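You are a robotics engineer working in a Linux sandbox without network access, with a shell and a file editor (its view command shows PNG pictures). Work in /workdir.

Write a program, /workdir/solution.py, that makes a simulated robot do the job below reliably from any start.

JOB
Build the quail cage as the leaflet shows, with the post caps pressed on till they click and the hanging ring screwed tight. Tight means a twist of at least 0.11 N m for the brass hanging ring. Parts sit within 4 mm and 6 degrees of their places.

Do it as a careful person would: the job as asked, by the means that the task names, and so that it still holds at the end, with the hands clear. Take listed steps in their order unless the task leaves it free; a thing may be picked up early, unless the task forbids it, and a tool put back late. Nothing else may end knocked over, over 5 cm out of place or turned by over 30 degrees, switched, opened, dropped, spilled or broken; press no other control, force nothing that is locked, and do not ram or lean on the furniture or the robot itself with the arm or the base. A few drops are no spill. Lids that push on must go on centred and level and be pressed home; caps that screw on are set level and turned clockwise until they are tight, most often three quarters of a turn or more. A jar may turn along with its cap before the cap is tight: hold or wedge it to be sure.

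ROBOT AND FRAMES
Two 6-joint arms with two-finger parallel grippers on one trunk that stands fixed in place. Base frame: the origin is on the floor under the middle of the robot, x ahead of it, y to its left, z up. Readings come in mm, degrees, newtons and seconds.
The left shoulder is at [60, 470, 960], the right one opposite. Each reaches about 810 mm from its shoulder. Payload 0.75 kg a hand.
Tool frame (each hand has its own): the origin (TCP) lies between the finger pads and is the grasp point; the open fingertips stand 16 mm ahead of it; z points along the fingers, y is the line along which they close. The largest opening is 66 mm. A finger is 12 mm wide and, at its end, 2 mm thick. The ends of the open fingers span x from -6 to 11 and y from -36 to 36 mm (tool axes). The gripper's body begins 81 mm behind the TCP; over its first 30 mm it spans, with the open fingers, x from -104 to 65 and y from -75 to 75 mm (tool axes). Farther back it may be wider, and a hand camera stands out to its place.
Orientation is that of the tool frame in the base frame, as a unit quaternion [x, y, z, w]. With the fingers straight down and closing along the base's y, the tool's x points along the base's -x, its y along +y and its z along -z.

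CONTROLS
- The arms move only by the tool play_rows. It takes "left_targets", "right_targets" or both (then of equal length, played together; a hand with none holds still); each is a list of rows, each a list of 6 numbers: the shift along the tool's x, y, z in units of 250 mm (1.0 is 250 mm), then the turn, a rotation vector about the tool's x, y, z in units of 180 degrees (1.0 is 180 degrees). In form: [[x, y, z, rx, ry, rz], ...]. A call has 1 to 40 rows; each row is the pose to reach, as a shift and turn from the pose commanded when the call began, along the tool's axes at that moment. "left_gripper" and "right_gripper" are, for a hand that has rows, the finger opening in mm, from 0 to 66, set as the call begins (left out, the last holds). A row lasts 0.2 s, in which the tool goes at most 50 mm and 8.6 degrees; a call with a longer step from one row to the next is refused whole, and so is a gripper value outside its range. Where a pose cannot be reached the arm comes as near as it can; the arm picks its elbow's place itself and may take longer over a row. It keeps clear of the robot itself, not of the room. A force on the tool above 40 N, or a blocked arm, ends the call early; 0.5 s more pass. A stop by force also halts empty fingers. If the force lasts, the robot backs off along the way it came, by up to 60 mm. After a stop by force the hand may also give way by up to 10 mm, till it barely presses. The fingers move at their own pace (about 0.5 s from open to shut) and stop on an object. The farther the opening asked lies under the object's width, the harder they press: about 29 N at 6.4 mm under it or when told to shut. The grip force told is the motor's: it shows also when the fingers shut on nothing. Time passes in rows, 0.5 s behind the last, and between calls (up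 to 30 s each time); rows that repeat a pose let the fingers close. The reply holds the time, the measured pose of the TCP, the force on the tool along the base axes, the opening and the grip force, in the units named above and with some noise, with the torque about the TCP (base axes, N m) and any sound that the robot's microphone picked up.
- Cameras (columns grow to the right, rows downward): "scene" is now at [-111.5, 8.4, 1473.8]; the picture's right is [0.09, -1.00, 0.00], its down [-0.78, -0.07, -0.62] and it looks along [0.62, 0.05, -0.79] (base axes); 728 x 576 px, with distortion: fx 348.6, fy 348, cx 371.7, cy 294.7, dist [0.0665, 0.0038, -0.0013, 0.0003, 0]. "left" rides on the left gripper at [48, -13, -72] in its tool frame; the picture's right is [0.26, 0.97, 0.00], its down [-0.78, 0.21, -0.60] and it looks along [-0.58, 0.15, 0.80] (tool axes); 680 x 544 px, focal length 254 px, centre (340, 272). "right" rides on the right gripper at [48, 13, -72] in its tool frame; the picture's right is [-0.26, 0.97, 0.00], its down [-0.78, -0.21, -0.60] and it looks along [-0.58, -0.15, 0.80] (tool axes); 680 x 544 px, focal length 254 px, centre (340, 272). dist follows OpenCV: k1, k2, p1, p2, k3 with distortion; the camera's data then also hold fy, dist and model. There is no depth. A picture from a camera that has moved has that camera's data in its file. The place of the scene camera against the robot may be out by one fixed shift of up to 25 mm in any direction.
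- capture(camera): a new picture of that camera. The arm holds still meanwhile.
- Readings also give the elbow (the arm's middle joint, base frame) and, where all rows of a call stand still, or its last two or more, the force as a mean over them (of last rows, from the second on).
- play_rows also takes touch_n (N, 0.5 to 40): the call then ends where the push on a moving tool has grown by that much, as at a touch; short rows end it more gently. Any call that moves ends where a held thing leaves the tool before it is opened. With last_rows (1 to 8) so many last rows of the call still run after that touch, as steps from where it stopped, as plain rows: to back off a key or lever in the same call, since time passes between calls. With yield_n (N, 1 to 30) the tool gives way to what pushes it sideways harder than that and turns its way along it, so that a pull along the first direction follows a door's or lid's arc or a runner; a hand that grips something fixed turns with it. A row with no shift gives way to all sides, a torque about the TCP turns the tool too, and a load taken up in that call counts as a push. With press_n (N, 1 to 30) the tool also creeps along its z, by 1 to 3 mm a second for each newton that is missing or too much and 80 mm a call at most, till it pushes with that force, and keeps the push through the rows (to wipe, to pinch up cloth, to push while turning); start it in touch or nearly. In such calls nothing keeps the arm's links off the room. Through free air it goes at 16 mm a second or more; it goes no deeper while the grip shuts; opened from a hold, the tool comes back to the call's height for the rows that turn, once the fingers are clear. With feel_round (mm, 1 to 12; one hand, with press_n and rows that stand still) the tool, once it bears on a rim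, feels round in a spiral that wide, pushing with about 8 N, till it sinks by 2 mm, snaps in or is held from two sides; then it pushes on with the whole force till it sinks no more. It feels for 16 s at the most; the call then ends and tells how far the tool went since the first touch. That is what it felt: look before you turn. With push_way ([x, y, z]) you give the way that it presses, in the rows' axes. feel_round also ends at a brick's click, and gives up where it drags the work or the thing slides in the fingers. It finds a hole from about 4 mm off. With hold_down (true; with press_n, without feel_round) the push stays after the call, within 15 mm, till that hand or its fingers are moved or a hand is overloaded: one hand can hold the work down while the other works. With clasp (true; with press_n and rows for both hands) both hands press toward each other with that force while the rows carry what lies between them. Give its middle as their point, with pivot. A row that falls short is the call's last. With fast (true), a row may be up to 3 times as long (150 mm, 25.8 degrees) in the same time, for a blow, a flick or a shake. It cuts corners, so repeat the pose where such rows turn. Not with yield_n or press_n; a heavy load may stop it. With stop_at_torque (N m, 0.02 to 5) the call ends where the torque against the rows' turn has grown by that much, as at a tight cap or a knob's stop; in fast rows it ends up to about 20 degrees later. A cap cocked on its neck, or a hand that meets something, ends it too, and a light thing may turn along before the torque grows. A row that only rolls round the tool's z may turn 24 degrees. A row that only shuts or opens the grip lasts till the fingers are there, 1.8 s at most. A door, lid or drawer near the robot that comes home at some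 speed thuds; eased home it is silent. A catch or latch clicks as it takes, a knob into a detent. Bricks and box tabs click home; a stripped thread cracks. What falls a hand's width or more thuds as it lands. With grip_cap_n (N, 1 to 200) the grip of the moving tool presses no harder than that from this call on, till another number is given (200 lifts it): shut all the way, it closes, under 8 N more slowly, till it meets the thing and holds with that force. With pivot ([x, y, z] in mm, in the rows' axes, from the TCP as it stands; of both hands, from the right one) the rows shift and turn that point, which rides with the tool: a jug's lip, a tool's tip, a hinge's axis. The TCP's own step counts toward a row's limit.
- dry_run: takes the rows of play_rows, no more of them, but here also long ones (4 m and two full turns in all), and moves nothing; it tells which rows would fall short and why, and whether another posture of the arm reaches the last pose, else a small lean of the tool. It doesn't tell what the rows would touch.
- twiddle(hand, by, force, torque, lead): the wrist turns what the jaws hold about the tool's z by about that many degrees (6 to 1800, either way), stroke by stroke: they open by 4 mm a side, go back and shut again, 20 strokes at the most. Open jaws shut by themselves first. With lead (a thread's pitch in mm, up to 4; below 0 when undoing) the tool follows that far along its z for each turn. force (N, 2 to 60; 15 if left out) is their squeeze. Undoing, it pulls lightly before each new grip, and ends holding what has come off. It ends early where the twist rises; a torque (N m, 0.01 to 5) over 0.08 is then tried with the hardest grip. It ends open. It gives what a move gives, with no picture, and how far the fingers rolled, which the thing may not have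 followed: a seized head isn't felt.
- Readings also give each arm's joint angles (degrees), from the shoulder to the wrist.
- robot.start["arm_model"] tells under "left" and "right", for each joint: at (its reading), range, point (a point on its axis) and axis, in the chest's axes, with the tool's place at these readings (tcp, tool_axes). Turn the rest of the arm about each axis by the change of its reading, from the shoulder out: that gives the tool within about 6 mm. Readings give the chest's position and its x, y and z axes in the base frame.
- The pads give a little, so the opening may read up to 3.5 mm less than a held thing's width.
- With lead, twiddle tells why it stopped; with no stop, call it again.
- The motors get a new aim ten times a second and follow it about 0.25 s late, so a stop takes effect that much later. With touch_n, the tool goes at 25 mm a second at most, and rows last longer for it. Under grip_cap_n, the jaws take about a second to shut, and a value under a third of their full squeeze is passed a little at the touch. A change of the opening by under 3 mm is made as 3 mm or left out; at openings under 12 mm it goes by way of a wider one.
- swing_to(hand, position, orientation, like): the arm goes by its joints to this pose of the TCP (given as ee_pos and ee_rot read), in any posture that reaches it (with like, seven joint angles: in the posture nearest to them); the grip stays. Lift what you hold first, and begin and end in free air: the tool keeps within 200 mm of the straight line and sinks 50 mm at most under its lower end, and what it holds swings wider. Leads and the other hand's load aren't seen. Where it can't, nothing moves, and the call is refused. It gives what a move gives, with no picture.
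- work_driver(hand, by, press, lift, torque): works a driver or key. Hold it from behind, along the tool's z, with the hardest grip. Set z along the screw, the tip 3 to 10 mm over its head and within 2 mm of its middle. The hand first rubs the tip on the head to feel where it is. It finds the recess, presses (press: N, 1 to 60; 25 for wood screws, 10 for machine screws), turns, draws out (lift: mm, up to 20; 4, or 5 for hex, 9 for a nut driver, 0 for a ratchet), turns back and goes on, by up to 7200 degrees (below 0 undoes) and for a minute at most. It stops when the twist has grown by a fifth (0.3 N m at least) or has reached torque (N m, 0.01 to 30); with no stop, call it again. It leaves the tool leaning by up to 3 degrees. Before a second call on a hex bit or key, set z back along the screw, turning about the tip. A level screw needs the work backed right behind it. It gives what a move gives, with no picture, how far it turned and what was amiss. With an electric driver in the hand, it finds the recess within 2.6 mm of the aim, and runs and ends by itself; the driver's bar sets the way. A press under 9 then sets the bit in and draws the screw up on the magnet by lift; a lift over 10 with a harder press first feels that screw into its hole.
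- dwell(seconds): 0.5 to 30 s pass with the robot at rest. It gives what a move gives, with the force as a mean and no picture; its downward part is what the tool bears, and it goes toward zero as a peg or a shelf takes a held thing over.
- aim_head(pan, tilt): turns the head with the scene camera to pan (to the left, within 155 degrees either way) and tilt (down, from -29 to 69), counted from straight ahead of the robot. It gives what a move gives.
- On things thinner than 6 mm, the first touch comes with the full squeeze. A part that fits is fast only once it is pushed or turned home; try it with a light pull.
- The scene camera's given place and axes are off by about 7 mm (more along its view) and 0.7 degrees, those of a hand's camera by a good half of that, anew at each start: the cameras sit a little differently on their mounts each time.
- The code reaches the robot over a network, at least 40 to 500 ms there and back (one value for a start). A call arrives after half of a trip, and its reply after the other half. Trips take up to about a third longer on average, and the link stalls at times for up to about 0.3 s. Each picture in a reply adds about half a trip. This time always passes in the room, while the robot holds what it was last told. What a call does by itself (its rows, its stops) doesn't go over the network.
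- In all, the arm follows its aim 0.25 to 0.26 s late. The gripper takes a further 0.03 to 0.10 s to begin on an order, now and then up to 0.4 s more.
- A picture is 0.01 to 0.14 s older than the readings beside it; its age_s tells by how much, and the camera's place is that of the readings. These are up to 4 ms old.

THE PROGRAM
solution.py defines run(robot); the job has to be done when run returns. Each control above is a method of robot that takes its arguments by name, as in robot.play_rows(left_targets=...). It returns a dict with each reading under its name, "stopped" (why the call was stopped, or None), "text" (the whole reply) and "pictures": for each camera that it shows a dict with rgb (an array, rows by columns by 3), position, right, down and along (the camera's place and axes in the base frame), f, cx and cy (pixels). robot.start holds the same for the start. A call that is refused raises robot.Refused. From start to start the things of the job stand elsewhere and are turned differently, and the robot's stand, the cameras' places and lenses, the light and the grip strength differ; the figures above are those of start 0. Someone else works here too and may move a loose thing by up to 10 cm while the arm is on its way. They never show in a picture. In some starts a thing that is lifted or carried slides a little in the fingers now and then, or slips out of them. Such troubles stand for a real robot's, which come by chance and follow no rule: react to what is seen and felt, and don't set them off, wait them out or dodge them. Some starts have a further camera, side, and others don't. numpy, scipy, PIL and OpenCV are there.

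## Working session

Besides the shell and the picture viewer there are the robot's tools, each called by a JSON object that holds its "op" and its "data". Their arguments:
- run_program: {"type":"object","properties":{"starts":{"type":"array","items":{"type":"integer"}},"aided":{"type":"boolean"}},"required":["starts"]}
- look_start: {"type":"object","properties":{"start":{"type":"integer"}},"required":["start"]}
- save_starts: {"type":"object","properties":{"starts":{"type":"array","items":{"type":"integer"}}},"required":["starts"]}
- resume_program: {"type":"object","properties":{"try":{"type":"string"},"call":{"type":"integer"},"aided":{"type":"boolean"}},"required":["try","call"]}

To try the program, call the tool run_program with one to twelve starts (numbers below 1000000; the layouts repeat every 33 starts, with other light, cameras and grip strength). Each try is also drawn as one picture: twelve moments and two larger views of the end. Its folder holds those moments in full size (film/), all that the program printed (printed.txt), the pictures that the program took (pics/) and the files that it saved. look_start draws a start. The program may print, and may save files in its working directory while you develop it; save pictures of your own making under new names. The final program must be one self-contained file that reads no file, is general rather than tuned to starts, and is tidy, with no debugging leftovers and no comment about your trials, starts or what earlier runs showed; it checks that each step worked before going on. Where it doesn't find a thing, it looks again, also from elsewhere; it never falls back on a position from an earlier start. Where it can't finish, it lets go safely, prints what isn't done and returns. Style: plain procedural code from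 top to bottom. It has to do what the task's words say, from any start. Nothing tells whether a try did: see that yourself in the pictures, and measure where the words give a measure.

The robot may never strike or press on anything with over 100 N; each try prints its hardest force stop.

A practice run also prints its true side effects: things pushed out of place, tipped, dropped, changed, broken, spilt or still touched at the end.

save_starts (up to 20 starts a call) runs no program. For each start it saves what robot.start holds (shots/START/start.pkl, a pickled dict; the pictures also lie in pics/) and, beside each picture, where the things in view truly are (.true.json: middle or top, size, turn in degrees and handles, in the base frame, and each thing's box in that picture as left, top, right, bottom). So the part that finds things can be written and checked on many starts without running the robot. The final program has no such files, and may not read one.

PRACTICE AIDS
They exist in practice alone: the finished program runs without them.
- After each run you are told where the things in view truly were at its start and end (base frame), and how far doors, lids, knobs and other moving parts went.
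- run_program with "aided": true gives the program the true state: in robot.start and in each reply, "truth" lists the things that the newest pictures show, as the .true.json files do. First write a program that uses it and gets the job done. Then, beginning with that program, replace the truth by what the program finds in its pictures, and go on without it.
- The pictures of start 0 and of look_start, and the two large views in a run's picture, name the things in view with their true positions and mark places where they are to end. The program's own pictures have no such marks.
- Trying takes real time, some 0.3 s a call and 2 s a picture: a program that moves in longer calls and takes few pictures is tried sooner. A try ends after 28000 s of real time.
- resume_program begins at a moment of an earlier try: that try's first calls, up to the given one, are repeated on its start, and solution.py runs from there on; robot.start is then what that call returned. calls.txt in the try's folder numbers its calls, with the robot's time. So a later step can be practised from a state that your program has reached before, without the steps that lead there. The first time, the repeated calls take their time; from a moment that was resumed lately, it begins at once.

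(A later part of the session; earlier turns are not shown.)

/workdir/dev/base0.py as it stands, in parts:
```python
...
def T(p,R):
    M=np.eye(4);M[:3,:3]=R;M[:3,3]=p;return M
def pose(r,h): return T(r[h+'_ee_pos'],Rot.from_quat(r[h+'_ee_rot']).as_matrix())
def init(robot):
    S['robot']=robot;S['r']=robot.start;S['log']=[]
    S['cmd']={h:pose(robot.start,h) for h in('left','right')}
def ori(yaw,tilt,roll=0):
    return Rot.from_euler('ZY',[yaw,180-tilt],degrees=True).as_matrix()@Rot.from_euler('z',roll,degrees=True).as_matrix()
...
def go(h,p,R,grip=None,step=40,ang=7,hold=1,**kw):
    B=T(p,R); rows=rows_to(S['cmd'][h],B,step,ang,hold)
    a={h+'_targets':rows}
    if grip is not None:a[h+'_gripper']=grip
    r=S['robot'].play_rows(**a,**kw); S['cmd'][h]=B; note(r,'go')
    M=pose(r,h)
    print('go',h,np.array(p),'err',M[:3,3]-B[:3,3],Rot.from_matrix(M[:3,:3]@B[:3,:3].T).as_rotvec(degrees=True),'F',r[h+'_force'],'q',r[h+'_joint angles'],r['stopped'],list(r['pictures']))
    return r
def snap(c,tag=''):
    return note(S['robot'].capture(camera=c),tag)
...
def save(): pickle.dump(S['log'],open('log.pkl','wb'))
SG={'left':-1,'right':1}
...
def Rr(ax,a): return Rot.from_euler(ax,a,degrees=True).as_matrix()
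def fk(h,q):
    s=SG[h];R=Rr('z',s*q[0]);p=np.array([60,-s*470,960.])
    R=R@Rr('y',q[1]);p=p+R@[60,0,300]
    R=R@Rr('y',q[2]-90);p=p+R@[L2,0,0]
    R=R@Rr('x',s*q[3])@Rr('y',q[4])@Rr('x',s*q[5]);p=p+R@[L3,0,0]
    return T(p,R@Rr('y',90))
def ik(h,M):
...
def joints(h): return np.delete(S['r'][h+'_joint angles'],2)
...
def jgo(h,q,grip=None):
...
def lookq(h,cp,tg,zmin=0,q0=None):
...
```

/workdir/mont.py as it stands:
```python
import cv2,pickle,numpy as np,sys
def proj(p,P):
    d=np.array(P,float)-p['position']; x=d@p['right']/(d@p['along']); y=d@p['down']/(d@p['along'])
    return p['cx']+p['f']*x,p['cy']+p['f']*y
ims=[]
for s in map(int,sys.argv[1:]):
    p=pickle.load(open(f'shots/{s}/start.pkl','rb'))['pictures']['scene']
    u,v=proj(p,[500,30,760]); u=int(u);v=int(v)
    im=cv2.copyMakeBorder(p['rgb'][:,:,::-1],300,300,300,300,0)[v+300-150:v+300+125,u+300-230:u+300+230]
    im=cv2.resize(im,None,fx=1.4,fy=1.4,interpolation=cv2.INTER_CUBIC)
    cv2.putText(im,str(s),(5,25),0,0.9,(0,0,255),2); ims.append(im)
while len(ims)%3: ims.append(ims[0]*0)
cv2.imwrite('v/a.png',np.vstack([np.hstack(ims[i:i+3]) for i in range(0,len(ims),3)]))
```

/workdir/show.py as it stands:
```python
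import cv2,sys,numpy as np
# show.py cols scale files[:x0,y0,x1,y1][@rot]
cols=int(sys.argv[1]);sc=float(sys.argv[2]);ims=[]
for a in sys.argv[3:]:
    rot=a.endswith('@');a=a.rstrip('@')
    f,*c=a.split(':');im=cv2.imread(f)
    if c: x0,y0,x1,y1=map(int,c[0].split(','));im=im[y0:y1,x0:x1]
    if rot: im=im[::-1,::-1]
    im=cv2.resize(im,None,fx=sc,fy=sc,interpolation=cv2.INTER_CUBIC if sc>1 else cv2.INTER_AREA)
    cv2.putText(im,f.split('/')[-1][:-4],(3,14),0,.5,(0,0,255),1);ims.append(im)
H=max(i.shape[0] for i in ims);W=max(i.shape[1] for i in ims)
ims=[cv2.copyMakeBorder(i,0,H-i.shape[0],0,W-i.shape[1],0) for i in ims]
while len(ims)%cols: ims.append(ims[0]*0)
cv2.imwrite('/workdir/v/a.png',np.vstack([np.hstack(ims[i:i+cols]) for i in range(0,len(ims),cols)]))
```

View /workdir/v/a.png

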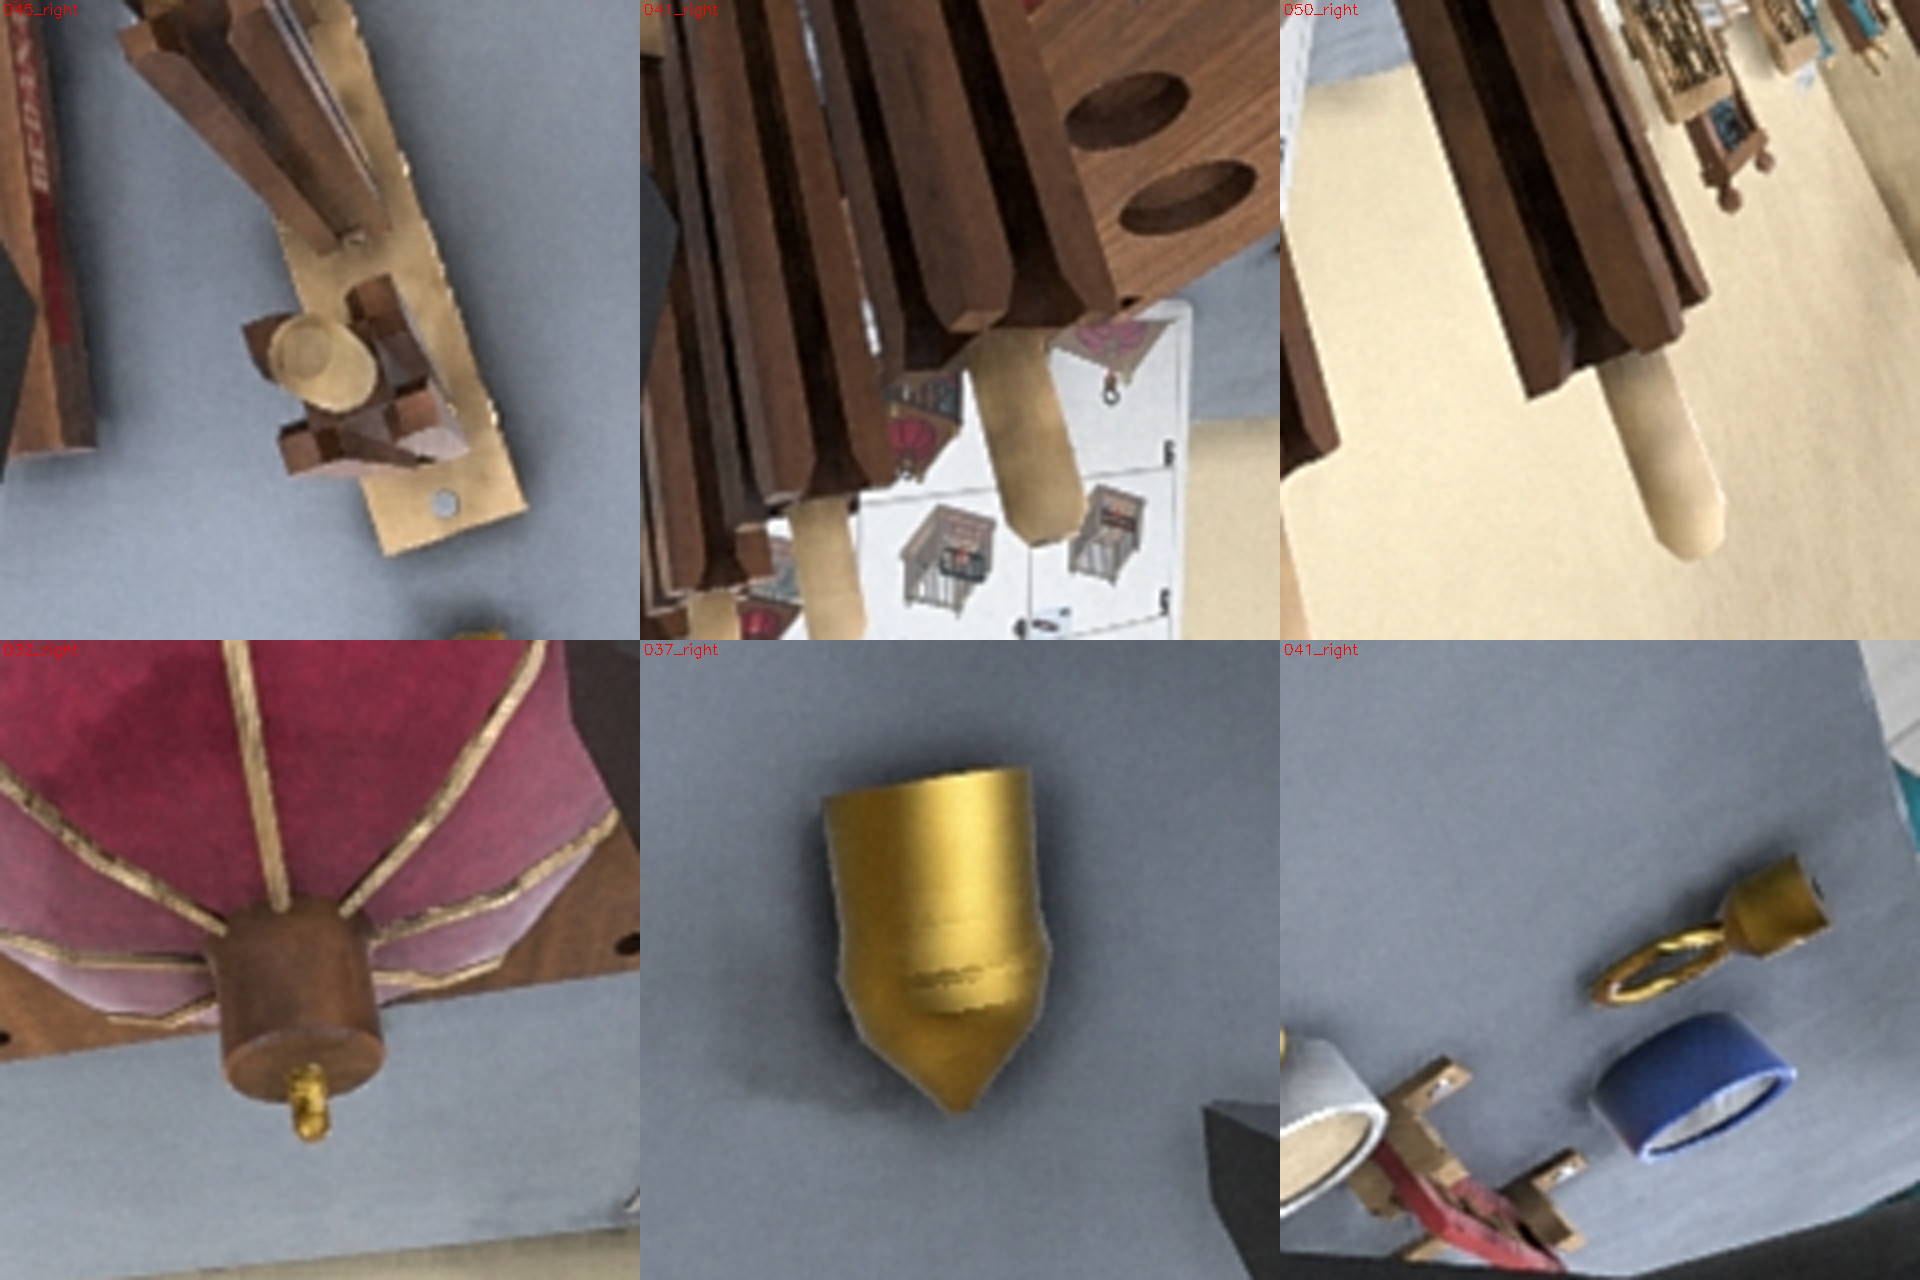

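```bash
cd /workdir
cat > dev/m1.py <<'E'
import sys;sys.path.insert(0,'dev')
from base0 import *
log=pickle.load(open('runs/005_start0/log.pkl','rb'))
V=[(c,r['pictures'][c],r) for t,r,_ in log if t=='look' for c in r['pictures']]
c,p,r=V[0]
K=np.array([[p['f'],0,p['cx']],[0,p['f'],p['cy']],[0,0,1]])
F=T([541,92,763],Rr('z',-9))
def proj(p,P):
    d=P-p['position'];z=d@p['along'];return np.c_[p['cx']+p['f']*(d@p['right'])/z,p['cy']+p['f']*(d@p['down'])/z]
cs=np.array([[-105,-105,0,1],[105,-105,0,1],[105,105,0,1],[-105,105,0,1.]])@F.T
for i in (0,1,2):print(proj(V[i][1],cs[:,:3]))
cv2.imwrite('v/t.png',V[1][1]['rgb'][:,:,::-1])
# rectify view 1 from hand-picked corners
src=np.float32([[267,80],[224,293],[393,385],[541,218]])
dst=np.float32([[-105,-105],[105,-105],[105,105],[-105,105]])*[4,-4]+500
H=cv2.getPerspectiveTransform(src,np.float32(dst))
im=cv2.warpPerspective(V[1][1]['rgb'][:,:,::-1],H,(1000,1000),flags=cv2.INTER_CUBIC)
for k in range(20,1000,80):cv2.line(im,(k,0),(k,999),(0,255,0),1);cv2.line(im,(0,k),(999,k),(0,255,0),1)
cv2.imwrite('v/a.png',im)
E
python3 dev/m1.py
```

```text
[[336.84 141.83]
 [238.18 265.38]
 [335.83 383.17]
 [471.47 279.64]]
[[267.73  74.8 ]
 [226.62 289.13]
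 [388.45 380.41]
 [544.75 219.64]]
[[381.48   9.74]
 [172.98 229.98]
 [302.57 448.87]
 [606.13 343.53]]
```

View /workdir/v/a.png

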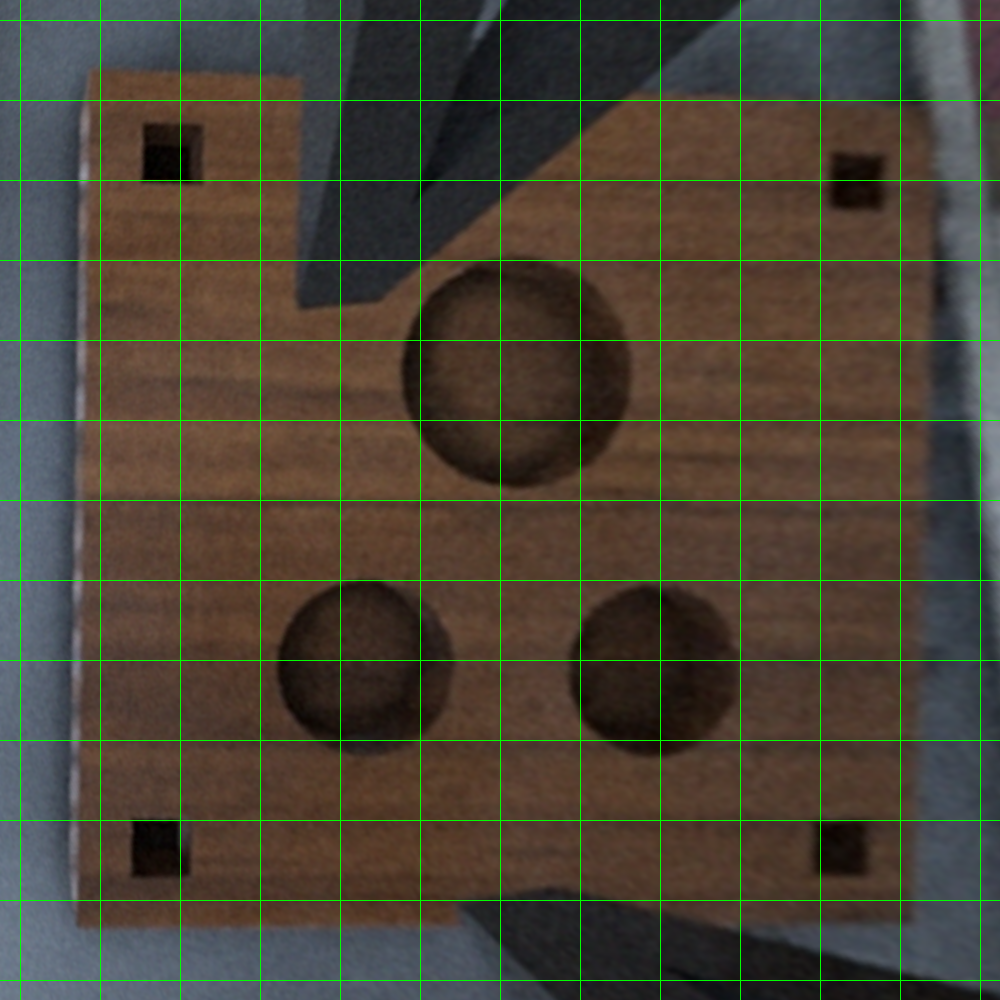

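```bash
cd /workdir; cat > dev/m2.py <<'E'
import sys;sys.path.insert(0,'dev')
from base0 import *
ims=[]
for s in range(33):
    d=pickle.load(open(f'shots/{s}/start.pkl','rb'));o=[]
    for c,p in d['pictures'].items():
        t=f"{c[0:2]} {p['rgb'].shape[:2]} f{p['f']} c{p['cx']},{p['cy']} {p.get('model','')} {p.get('dist',[''])[0]}"
        if c in SG:
            M=pose(d,c);t+=str(np.round(M[:3,:3].T@(p['position']-M[:3,3]),1))
            if s%8==0:t+=str(np.round(M[:3,:3].T@p['along'],3))
        else:t+=str(np.round(p['position']))
        o.append(t)
    if s<14 or s%8==0:print(s,' | '.join(o))
    if s<12:ims.append(d['pictures']['left']['rgb'][:,:,::-1])
cv2.imwrite('v/a.png',cv2.resize(np.vstack([np.hstack([cv2.resize(x,(680,544)) for x in ims[i:i+4]]) for i in (0,4,8)]),None,fx=.6,fy=.6,interpolation=cv2.INTER_AREA))
E
python3 dev/m2.py
```

```text
0 sc (576, 728) f348.6 c371.7,294.7 radial 0.0665[-112.    8. 1474.] | ri (544, 680) f254.4 c340.0,272.0  [ 48.1  12.9 -72.9][-0.58 -0.15  0.8 ] | le (544, 680) f254.4 c340.0,272.0  [ 48.  -12.2 -72.4][-0.58  0.15  0.8 ]
1 sc (576, 728) f286.3 c371.7,294.7 radial 0.0665[-103.   -1. 1484.] | ri (544, 680) f254.4 c340.0,272.0  [ 48.   12.6 -72.9] | le (544, 680) f254.4 c340.0,272.0  [ 48.3 -11.7 -72.6]
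2 sc (576, 728) f300.5 c371.7,294.7 radial 0.0665[-119.  -18. 1467.] | ri (544, 680) f254.4 c340.0,272.0  [ 47.9  13.4 -72.9] | le (544, 680) f254.4 c340.0,272.0  [ 46.7 -11.1 -69.8]
3 sc (576, 728) f317.1 c371.7,294.7 radial 0.0665[-106.  -25. 1484.] | ri (544, 680) f254.4 c340.0,272.0  [ 46.1  12.5 -69.6] | le (544, 680) f254.4 c340.0,272.0  [ 48.7 -13.8 -72.2]
4 sc (576, 728) f359.2 c371.7,294.7 radial 0.0665[-118.    1. 1467.] | ri (544, 680) f254.4 c340.0,272.0  [ 48.5  12.7 -73.1] | le (544, 680) f254.4 c340.0,272.0  [ 48.8 -13.7 -72.3] | si (464, 696) f603.8 c349.6,230.1 radial -0.0302[ 100. 2704. 2112.]
5 sc (576, 728) f281.9 c371.7,294.7 radial 0.0665[-117.   -8. 1468.] | ri (544, 680) f254.4 c340.0,272.0  [ 48.3  12.9 -72.4] | le (544, 680) f254.4 c340.0,272.0  [ 48.3 -12.3 -72.4]
6 sc (576, 728) f349.6 c371.7,294.7 radial 0.0665[-116.   -4. 1468.] | ri (544, 680) f254.4 c340.0,272.0  [ 48.3  13.2 -72.7] | le (544, 680) f254.4 c340.0,272.0  [ 48.9 -12.4 -72.2]
7 sc (576, 728) f304.3 c371.7,294.7 radial 0.0665[-112.    9. 1473.] | ri (544, 680) f254.4 c340.0,272.0  [ 48.5  12.9 -72.6] | le (544, 680) f254.4 c340.0,272.0  [ 48.5 -13.2 -72.1]
8 sc (576, 728) f269.4 c371.7,294.7 radial 0.0665[-105.   20. 1484.] | ri (544, 680) f254.4 c340.0,272.0  [ 48.5  12.7 -72.8][-0.57 -0.15  0.8 ] | le (544, 680) f254.4 c340.0,272.0  [ 48.4 -13.6 -72.5][-0.57  0.15  0.8 ]
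9 sc (576, 728) f341.4 c371.7,294.7 radial 0.0665[-114.   -3. 1471.] | ri (544, 680) f254.4 c340.0,272.0  [ 48.4  13.  -72.6] | le (544, 680) f254.4 c340.0,272.0  [ 48.5 -12.5 -72.2]
10 sc (576, 728) f331.9 c371.7,294.7 radial 0.0665[-109.   16. 1478.] | ri (544, 680) f254.4 c340.0,272.0  [ 48.2  12.6 -72.4] | le (544, 680) f254.4 c340.0,272.0  [ 49.7 -12.3 -71.6]
11 sc (576, 728) f297.4 c371.7,294.7 radial 0.0665[ -99.    8. 1491.] | ri (544, 680) f254.4 c340.0,272.0  [ 48.3  13.  -72.8] | le (544, 680) f254.4 c340.0,272.0  [ 49.3 -12.7 -72.3] | si (464, 696) f603.8 c349.6,230.1 radial -0.0302[ 777. 1342. 1976.]
12 sc (576, 728) f317.1 c371.7,294.7 radial 0.0665[-107.    8. 1479.] | ri (544, 680) f254.4 c340.0,272.0  [ 48.4  12.8 -72.8] | le (544, 680) f254.4 c340.0,272.0  [ 49.2 -13.3 -72.4]
13 sc (576, 728) f348.8 c371.7,294.7 radial 0.0665[-111.   10. 1475.] | ri (544, 680) f254.4 c340.0,272.0  [ 48.3  12.7 -72.7] | le (544, 680) f254.4 c340.0,272.0  [ 48.  -12.1 -72.4]
16 sc (576, 728) f300.0 c371.7,294.7 radial 0.0665[-108.  -15. 1479.] | ri (544, 680) f254.4 c340.0,272.0  [ 48.5  13.  -72.8][-0.58 -0.15  0.8 ] | le (544, 680) f254.4 c340.0,272.0  [ 48.8 -13.1 -72.4][-0.58  0.15  0.8 ]
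24 sc (576, 728) f262.4 c371.7,294.7 radial 0.0665[-112.   20. 1475.] | ri (544, 680) f254.4 c340.0,272.0  [ 48.4  13.2 -72.8][-0.58 -0.16  0.8 ] | le (544, 680) f254.4 c340.0,272.0  [ 48.8 -12.2 -72.6][-0.58  0.15  0.8 ]
32 sc (576, 728) f298.4 c371.7,294.7 radial 0.0665[-104.    6. 1484.] | ri (544, 680) f254.4 c340.0,272.0  [ 48.4  12.6 -72.3][-0.58 -0.15  0.8 ] | le (544, 680) f254.4 c340.0,272.0  [ 48.7 -13.6 -72.6][-0.58  0.15  0.8 ]
```

View /workdir/v/a.png

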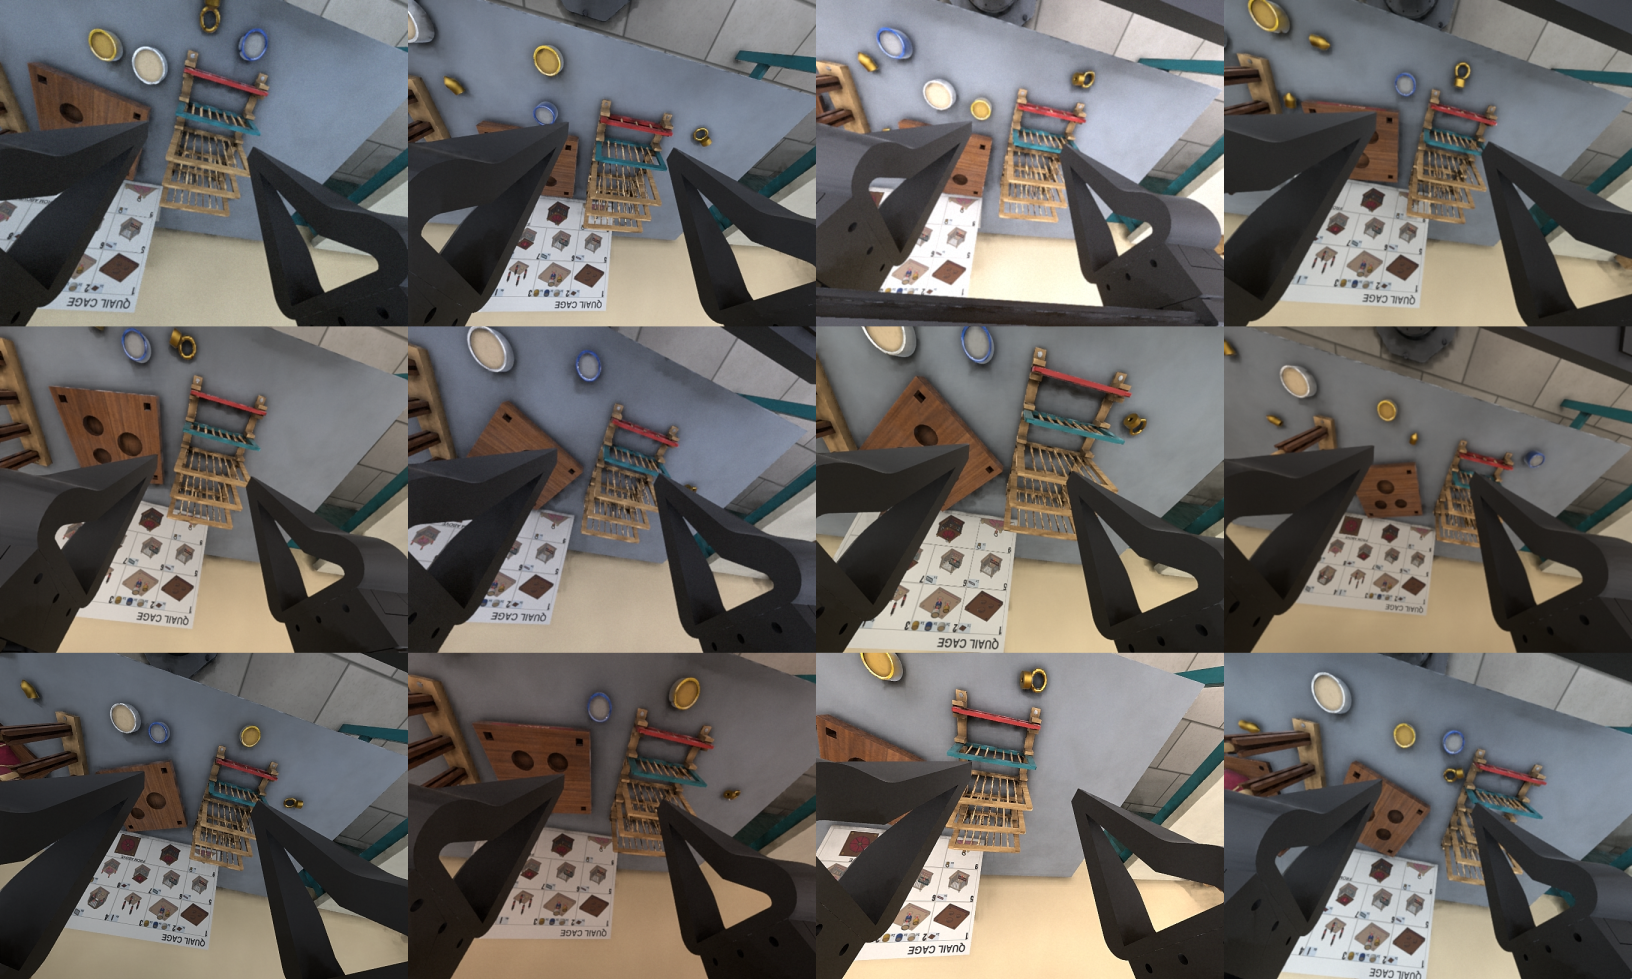

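```bash
cd /workdir; cat > dev/e3.py <<'E'
def run(robot):
    init(robot)
    rng=np.random.default_rng(1)
    F=np.array([t for t in robot.start['truth'] if t['name']=='cage floor'][0]['centre'])+[0,0,15]
    try:
        for h in SG: go(h,[330,-SG[h]*560,1100],ori(0,0))
        for h in SG:
            s=SG[h]
            go(h,[450,-s*520,1080],ori(0,45))
            for g in (66,50,35,20,8,0,66):
                go(h,[450,-s*520,1080],ori(0,45),grip=g,hold=3);snap(h,'fing')
            go(h,[330,-s*300,1100],ori(0,0))
            n=0
            while n<30:
                cp=np.array([rng.uniform(260,560),F[1]-s*rng.uniform(-60,260),rng.uniform(960,1120)])
                q0=joints(h)*[1,1,1,0,1,0]+[0,0,0,rng.uniform(-70,70),0,rng.uniform(-120,120)]
                q=lookq(h,cp,F+rng.normal(0,25,3)*[1,1,0],945,q0)
                if q is None or q[4]<20: continue
                qa=joints(h)
                ok=True
                for k in np.linspace(0,1,10):
                    M=fk(h,qa+(q-qa)*k)
                    pts=np.array([[x,y,z,1] for x in(-104,65) for y in(-75,75) for z in(-81,-130)]+[[0,36,16,1],[0,-36,16,1]])@M.T
                    if pts[:,2].min()<935 or pts[:,0].max()>690:ok=False
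                if not ok: continue
                jgo(h,q);snap(h,'look');n+=1
            jgo(h,ik(h,T([330,-s*560,1100],ori(0,0)))[0])
        snap('scene','scene')
    finally: save()
E
cat dev/base0.py dev/e3.py > solution.py
```

```text
(no output)
```

{"op": "run_program", "data": {"starts": [25,2,30], "aided": true}}

```text
start 25: the simulator could not run this start; take another

start 2: the program ran to its end; ended at 255 s after 169 calls; force stops 0; side effects: none; picture: runs/006_start2/film.png
truly, at the start (base frame, mm): cage floor middle [562.0, 17.0, 748.0], turned 88.0 degrees; yellow seed cup middle [388.0, 94.0, 749.0], turned -115.0 degrees; blue grit cup middle [307.0, -64.0, 749.0], turned -83.0 degrees; white sand dish middle [377.0, 7.0, 749.0], turned 174.0 degrees; grooved corner post middle [395.0, -190.0, 828.0], turned -90.0 degrees; grooved corner post middle [460.0, -190.0, 828.0], turned -90.0 degrees; grooved corner post middle [525.0, -190.0, 828.0], turned -90.0 degrees; grooved corner post middle [590.0, -190.0, 828.0], turned -90.0 degrees; red feeding gate middle [360.0, 250.0, 762.0], turned -90.0 degrees; teal cage door middle [420.0, 250.0, 785.0], turned -90.0 degrees; barred wall panel middle [480.0, 250.0, 808.0], turned -90.0 degrees; barred wall panel middle [540.0, 250.0, 808.0], turned -90.0 degrees; barred wall panel middle [600.0, 250.0, 808.0], turned -90.0 degrees; domed cage roof middle [519.0, -356.0, 775.0], turned 171.0 degrees; brass post cap middle [496.0, -126.0, 744.0], turned -37.0 degrees; brass post cap middle [347.0, -126.0, 744.0], turned 32.0 degrees
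truly, at the end (base frame, mm): cage floor middle [562.0, 17.0, 748.0], turned 88.0 degrees; yellow seed cup middle [388.0, 94.0, 749.0], turned -115.0 degrees; blue grit cup middle [307.0, -64.0, 749.0], turned -83.0 degrees; white sand dish middle [377.0, 7.0, 749.0], turned 174.0 degrees; grooved corner post middle [395.0, -190.0, 828.0], turned -90.0 degrees; grooved corner post middle [460.0, -190.0, 828.0], turned -90.0 degrees; grooved corner post middle [525.0, -190.0, 828.0], turned -90.0 degrees; grooved corner post middle [590.0, -190.0, 828.0], turned -90.0 degrees; red feeding gate middle [360.0, 250.0, 762.0], turned -90.0 degrees; teal cage door middle [420.0, 250.0, 785.0], turned -90.0 degrees; barred wall panel middle [480.0, 250.0, 808.0], turned -90.0 degrees; barred wall panel middle [540.0, 250.0, 808.0], turned -90.0 degrees; barred wall panel middle [600.0, 250.0, 808.0], turned -90.0 degrees; domed cage roof middle [519.0, -356.0, 775.0], turned 171.0 degrees; brass post cap middle [496.0, -126.0, 744.0], turned -37.0 degrees; brass post cap middle [347.0, -126.0, 744.0], turned 32.0 degrees
 -0.15  1.   -0.17] q [46.2  37.99 49.42 14.85 75.2  61.67]
jgo right [ 394.42  -16.77 1006.85] qerr [-0.19  1.33 -1.22 -0.31  0.73  0.4 ] q [46.49 37.07 47.52 20.41 85.97 55.  ]
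jgo right [ 365.86   55.26 1031.73] qerr [-0.21  0.39  0.64  0.15  0.21 -0.46] q [58.91 37.91 41.66  2.75 76.49 73.66]
jgo right [ 519.31  -90.14 1011.96] qerr [ 0.15  0.2  -0.85  0.42  0.33 -0.07] q [ 47.75  40.1   43.35 -25.42  80.57 -80.53]
jgo right [ 321.97  -24.63 1044.48] qerr [-0.27  1.92 -0.53 -0.22  0.41 -0.54] q [62.17 31.58 47.23 -6.88 97.19 42.84]
jgo right [ 355.16 -186.05 1023.19] qerr [ 0.35  1.   -0.38 -0.    0.59  0.44] q [ 45.55   4.9   91.38  -3.5   76.31 -23.54]
jgo right [ 431.26 -122.38 1014.11] qerr [-0.26 -0.38  0.27  0.37  0.17 -0.09] q [ 59.66  19.08  86.23 -51.67  67.53 -50.01]
jgo right [ 537.09 -167.21  974.48] qerr [-0.03  0.15 -0.33  0.14  0.34 -0.04] q [  31.43   27.65   69.73    3.16   60.56 -103.26]
jgo right [474.36  13.29 990.32] qerr [-0.22  0.06 -0.38 -0.12  0.81  0.01] q [44.02 35.34 59.58 22.52 51.19 91.79]
jgo right [ 499.13 -123.82  999.09] qerr [-0.12  0.43 -1.36  0.11  0.45  0.42] q [21.62 34.97 65.46 54.89 78.25 31.68]
jgo right [373.09 -78.66 983.82] qerr [ 0.02  1.71 -0.6  -0.06  0.51  0.41] q [50.78 22.09 74.6   1.46 73.29  5.69]
jgo right [ 522.86 -178.45 1039.17] qerr [ 0.34 -0.15  0.4   0.34  0.43  0.22] q [ 38.46  24.25  64.   -18.24  72.37 -87.52]
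jgo right [ 396.99 -146.81  968.12] qerr [-0.08  1.71 -0.88  0.12  0.57 -0.22] q [ 44.58  12.79  92.38  -2.12  59.63 -26.28]
jgo right [ 365.75  -15.27 1044.35] qerr [ 0.03  1.59  0.2   0.    0.12 -0.05] q [53.57 10.31 91.3  12.5  33.78 97.45]
jgo right [ 372.96 -143.81  997.4 ] qerr [ 0.08  0.46 -0.03  0.16 -0.2   0.07] q [ 47.62  11.44  87.93  -3.46  69.8  -13.77]
jgo right [ 469.38  -74.34 1043.55] qerr [ 0.26 -0.36  0.47 -0.03  0.19 -0.13] q [30.24 22.46 77.73 53.53 57.61 50.43]
jgo right [ 340.27   -5.61 1041.98] qerr [-0.3   1.91 -0.04  0.36  0.12 -0.44] q [55.4  16.39 77.24 11.44 56.48 74.04]
jgo right [ 512.75  -17.35 1000.53] qerr [ 0.21 -0.38 -0.14  0.17  0.34 -0.06] q [  54.69   33.38   68.44  -50.77   44.16 -111.04]
jgo right [ 383.55   13.3  1044.78] qerr [ 0.02  2.29 -0.68 -0.14  0.8  -0.37] q [51.98 22.31 69.48 15.24 54.6  79.17]
jgo right [ 372.82 -180.13  999.11] qerr [ 0.24  1.17 -0.68  0.29  0.43 -0.13] q [ 48.46   5.93  95.98 -13.19  66.77 -16.97]
jgo right [ 330. -560. 1100.] qerr [-0.87  1.73 -0.39  1.    0.06 -0.77] q [-18.43 -13.83  97.29   0.    96.54 -18.43]

start 30: the simulator could not run this start; take another
```

```bash
cd /workdir; ls runs runs/*start25 runs/*start30 2>&1 | head -30; df -h . | tail -1; du -sh runs/*; P=runs/006_start2/pics; ls $P | grep png | head -12 | tr '\n' ' '; python3 show.py 3 1 $(ls $P/*_left.png | tail -n +2 | head -6)
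```

```text
runs:
002_start1
004_start0
005_start0
006_start2
006_start25
006_start30

runs/006_start25:
pics
printed.txt
solution.py

runs/006_start30:
pics
printed.txt
solution.py
/dev/vda        252G  1.8G   80G   3% /
1.5M	runs/002_start1
18M	runs/004_start0
40M	runs/005_start0
128M	runs/006_start2
8.8M	runs/006_start25
37M	runs/006_start30
000_left.png 000_right.png 000_scene.png 006_left.png 009_left.png 011_left.png 013_left.png 016_left.png 018_left.png 020_left.png 024_left.png 028_left.png 
```

View /workdir/v/a.png

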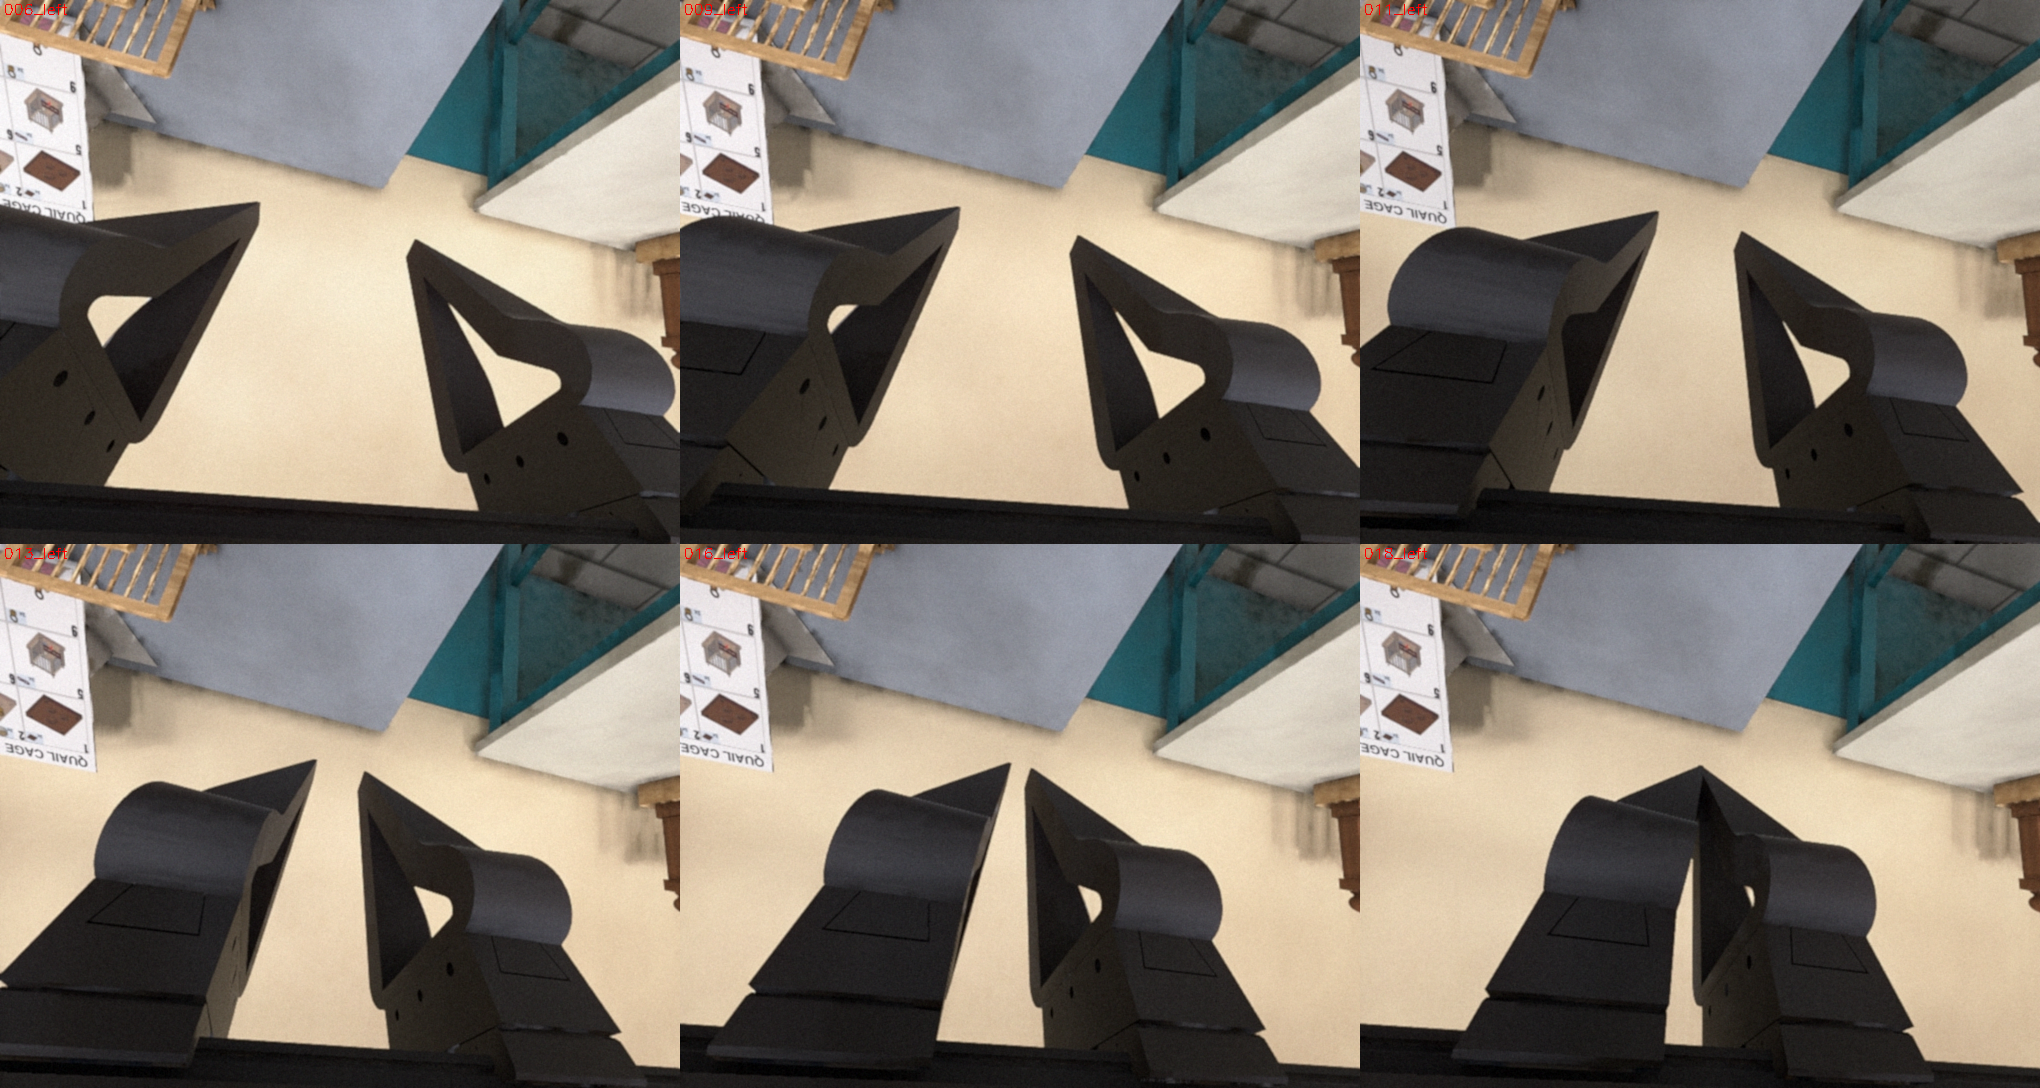

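```bash
cd /workdir; for s in 25 2 30; do echo == $s; ls -l --time-style=full-iso runs/006_start$s | cut -c24-; ls -l --time-style=full-iso runs/006_start$s/pics | sed -n '2p;$p' | cut -c24-; tail -n 3 runs/006_start$s/printed.txt | cut -c1-200; done; ps aux | head -20; cat > dev/m3.py <<'E'
import sys,re;sys.path.insert(0,'dev')
from base0 import *
for s in (25,30):
    l=[x for x in open(f'runs/006_start{s}/printed.txt') if x.startswith(('jgo','go'))]
    if not l: print(s,'nothing printed');continue
    x=l[-1];h=x.split()[1]
    if x.startswith('jgo'):
        a=[np.array(t.split(),float) for t in re.findall(r'\[([^\]]*)\]',x)]
        M=fk(h,a[1]+a[2]);pts=np.array([[x,y,z,1] for x in(-104,65) for y in(-75,75) for z in(-81,-130)]+[[0,36,16,1],[0,-36,16,1]])@M.T
        print(s,pts[:,2].min(),pts[:,0].max())
E
python3 dev/m3.py
```

```text
== 25

t 4096 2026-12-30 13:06:24.917325609 +0000 pics
t 2511 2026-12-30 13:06:24.274074171 +0000 printed.txt
t 6217 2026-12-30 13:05:13.635889742 +0000 solution.py
t    195 1970-01-01 00:00:00.000000000 +0000 000_left.json
t 490336 1970-01-01 00:00:00.000000000 +0000 042_left.png
jgo left [378.22  42.33 981.64] qerr [-0.2   0.31 -0.07  0.06  0.34 -0.17] q [47.7  32.29 59.27 15.34 82.86 60.07]
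jgo left [460.22  71.   991.42] qerr [ 0.19 -0.32  0.24 -0.21  0.1   0.33] q [31.31 38.52 54.86 42.11 82.9  57.07]
jgo left [386.28  56.74 971.8 ] qerr [-0.19  2.03 -0.7   0.18  0.07  0.36] q [44.89 35.67 55.7  18.22 88.93 34.74]
== 2

t     3384 1970-01-01 00:00:00.000000000 +0000 calls.txt
t     4096 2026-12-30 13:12:03.836421041 +0000 film
t  1189003 1970-01-01 00:00:00.000000000 +0000 film.png
t 83890285 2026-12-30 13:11:51.612420457 +0000 log.pkl
t     4096 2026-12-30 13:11:51.331620364 +0000 pics
t    10340 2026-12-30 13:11:50.520420405 +0000 printed.txt
t     6217 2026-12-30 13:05:14.664927025 +0000 solution.py
t    195 1970-01-01 00:00:00.000000000 +0000 000_left.json
t 610668 1970-01-01 00:00:00.000000000 +0000 201_scene.png
jgo right [ 383.55   13.3  1044.78] qerr [ 0.02  2.29 -0.68 -0.14  0.8  -0.37] q [51.98 22.31 69.48 15.24 54.6  79.17]
jgo right [ 372.82 -180.13  999.11] qerr [ 0.24  1.17 -0.68  0.29  0.43 -0.13] q [ 48.46   5.93  95.98 -13.19  66.77 -16.97]
jgo right [ 330. -560. 1100.] qerr [-0.87  1.73 -0.39  1.    0.06 -0.77] q [-18.43 -13.83  97.29   0.    96.54 -18.43]
== 30

t 4096 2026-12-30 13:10:52.920446935 +0000 pics
t 8900 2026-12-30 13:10:51.877044940 +0000 printed.txt
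t 6217 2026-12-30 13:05:13.498673338 +0000 solution.py
t    194 1970-01-01 00:00:00.000000000 +0000 000_left.json
t 457528 1970-01-01 00:00:00.000000000 +0000 175_right.png
jgo right [455.3   94.34 985.07] qerr [-0.25 -0.01 -0.57  0.51  0.67 -0.41] q [ 55.25  45.01  44.37  -1.21  48.33 157.51]
jgo right [484.01 -45.27 995.05] qerr [ 0.12  1.6  -0.45  0.6   0.39  0.19] q [ 51.78  43.1   39.75 -20.8   82.31 -87.19]
jgo right [358.27   7.13 977.14] qerr [ 0.07  1.96 -0.65  0.11  0.41 -0.05] q [51.73 38.34 50.25 17.99 83.79 14.35]
USER       PID %CPU %MEM    VSZ   RSS TTY      STAT START   TIME COMMAND
root         1  0.1  0.3  64688 12708 ?        S<Ll 10:35   1:10 /process_api --firecracker-init --addr 0.0.0.0:2024 --max-ws-buffer-size 32768 --block-local-connections --log-vsock-port 5002 --control-vsock-port 5001 --listen-vsock-port 2024 --tcp-readiness-only --auth-required
root         2  0.0  0.0      0     0 ?        S    10:35   0:00 [kthreadd]
root         3  0.0  0.0      0     0 ?        S    10:35   0:00 [pool_workqueue_release]
root         4  0.0  0.0      0     0 ?        I<   10:35   0:00 [kworker/R-rcu_gp]
root         5  0.0  0.0      0     0 ?        I<   10:35   0:00 [kworker/R-sync_wq]
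root         6  0.0  0.0      0     0 ?        I<   10:35   0:00 [kworker/R-kvfree_rcu_reclaim]
root         7  0.0  0.0      0     0 ?        I<   10:35   0:00 [kworker/R-slub_flushwq]
root         8  0.0  0.0      0     0 ?        I<   10:35   0:00 [kworker/R-netns]
root        10  0.0  0.0      0     0 ?        I<   10:35   0:00 [kworker/0:0H-kblockd]
root        11  0.0  0.0      0     0 ?        I    10:35   0:02 [kworker/0:1-cgroup_pidlist_destroy]
root        13  0.0  0.0      0     0 ?        I<   10:35   0:00 [kworker/R-mm_percpu_wq]
root        14  0.0  0.0      0     0 ?        S    10:35   0:00 [ksoftirqd/0]
root        15  0.0  0.0      0     0 ?        I    10:35   0:01 [rcu_preempt]
root        16  0.0  0.0      0     0 ?        S    10:35   0:00 [rcu_exp_par_gp_kthread_worker/0]
root        17  0.0  0.0      0     0 ?        S    10:35   0:00 [rcu_exp_gp_kthread_worker]
root        18  0.0  0.0      0     0 ?        S    10:35   0:00 [migration/0]
root        19  0.0  0.0      0     0 ?        I<   10:35   0:00 [kworker/R-vmap_drain]
root        20  0.0  0.0      0     0 ?        I<   10:35   0:00 [kworker/R-vmap_drain_helpers]
root        21  0.0  0.0      0     0 ?        S    10:35   0:00 [cpuhp/0]
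25 933.203047626277 529.8635793040983
30 934.7765066046322 507.4279086618503
```

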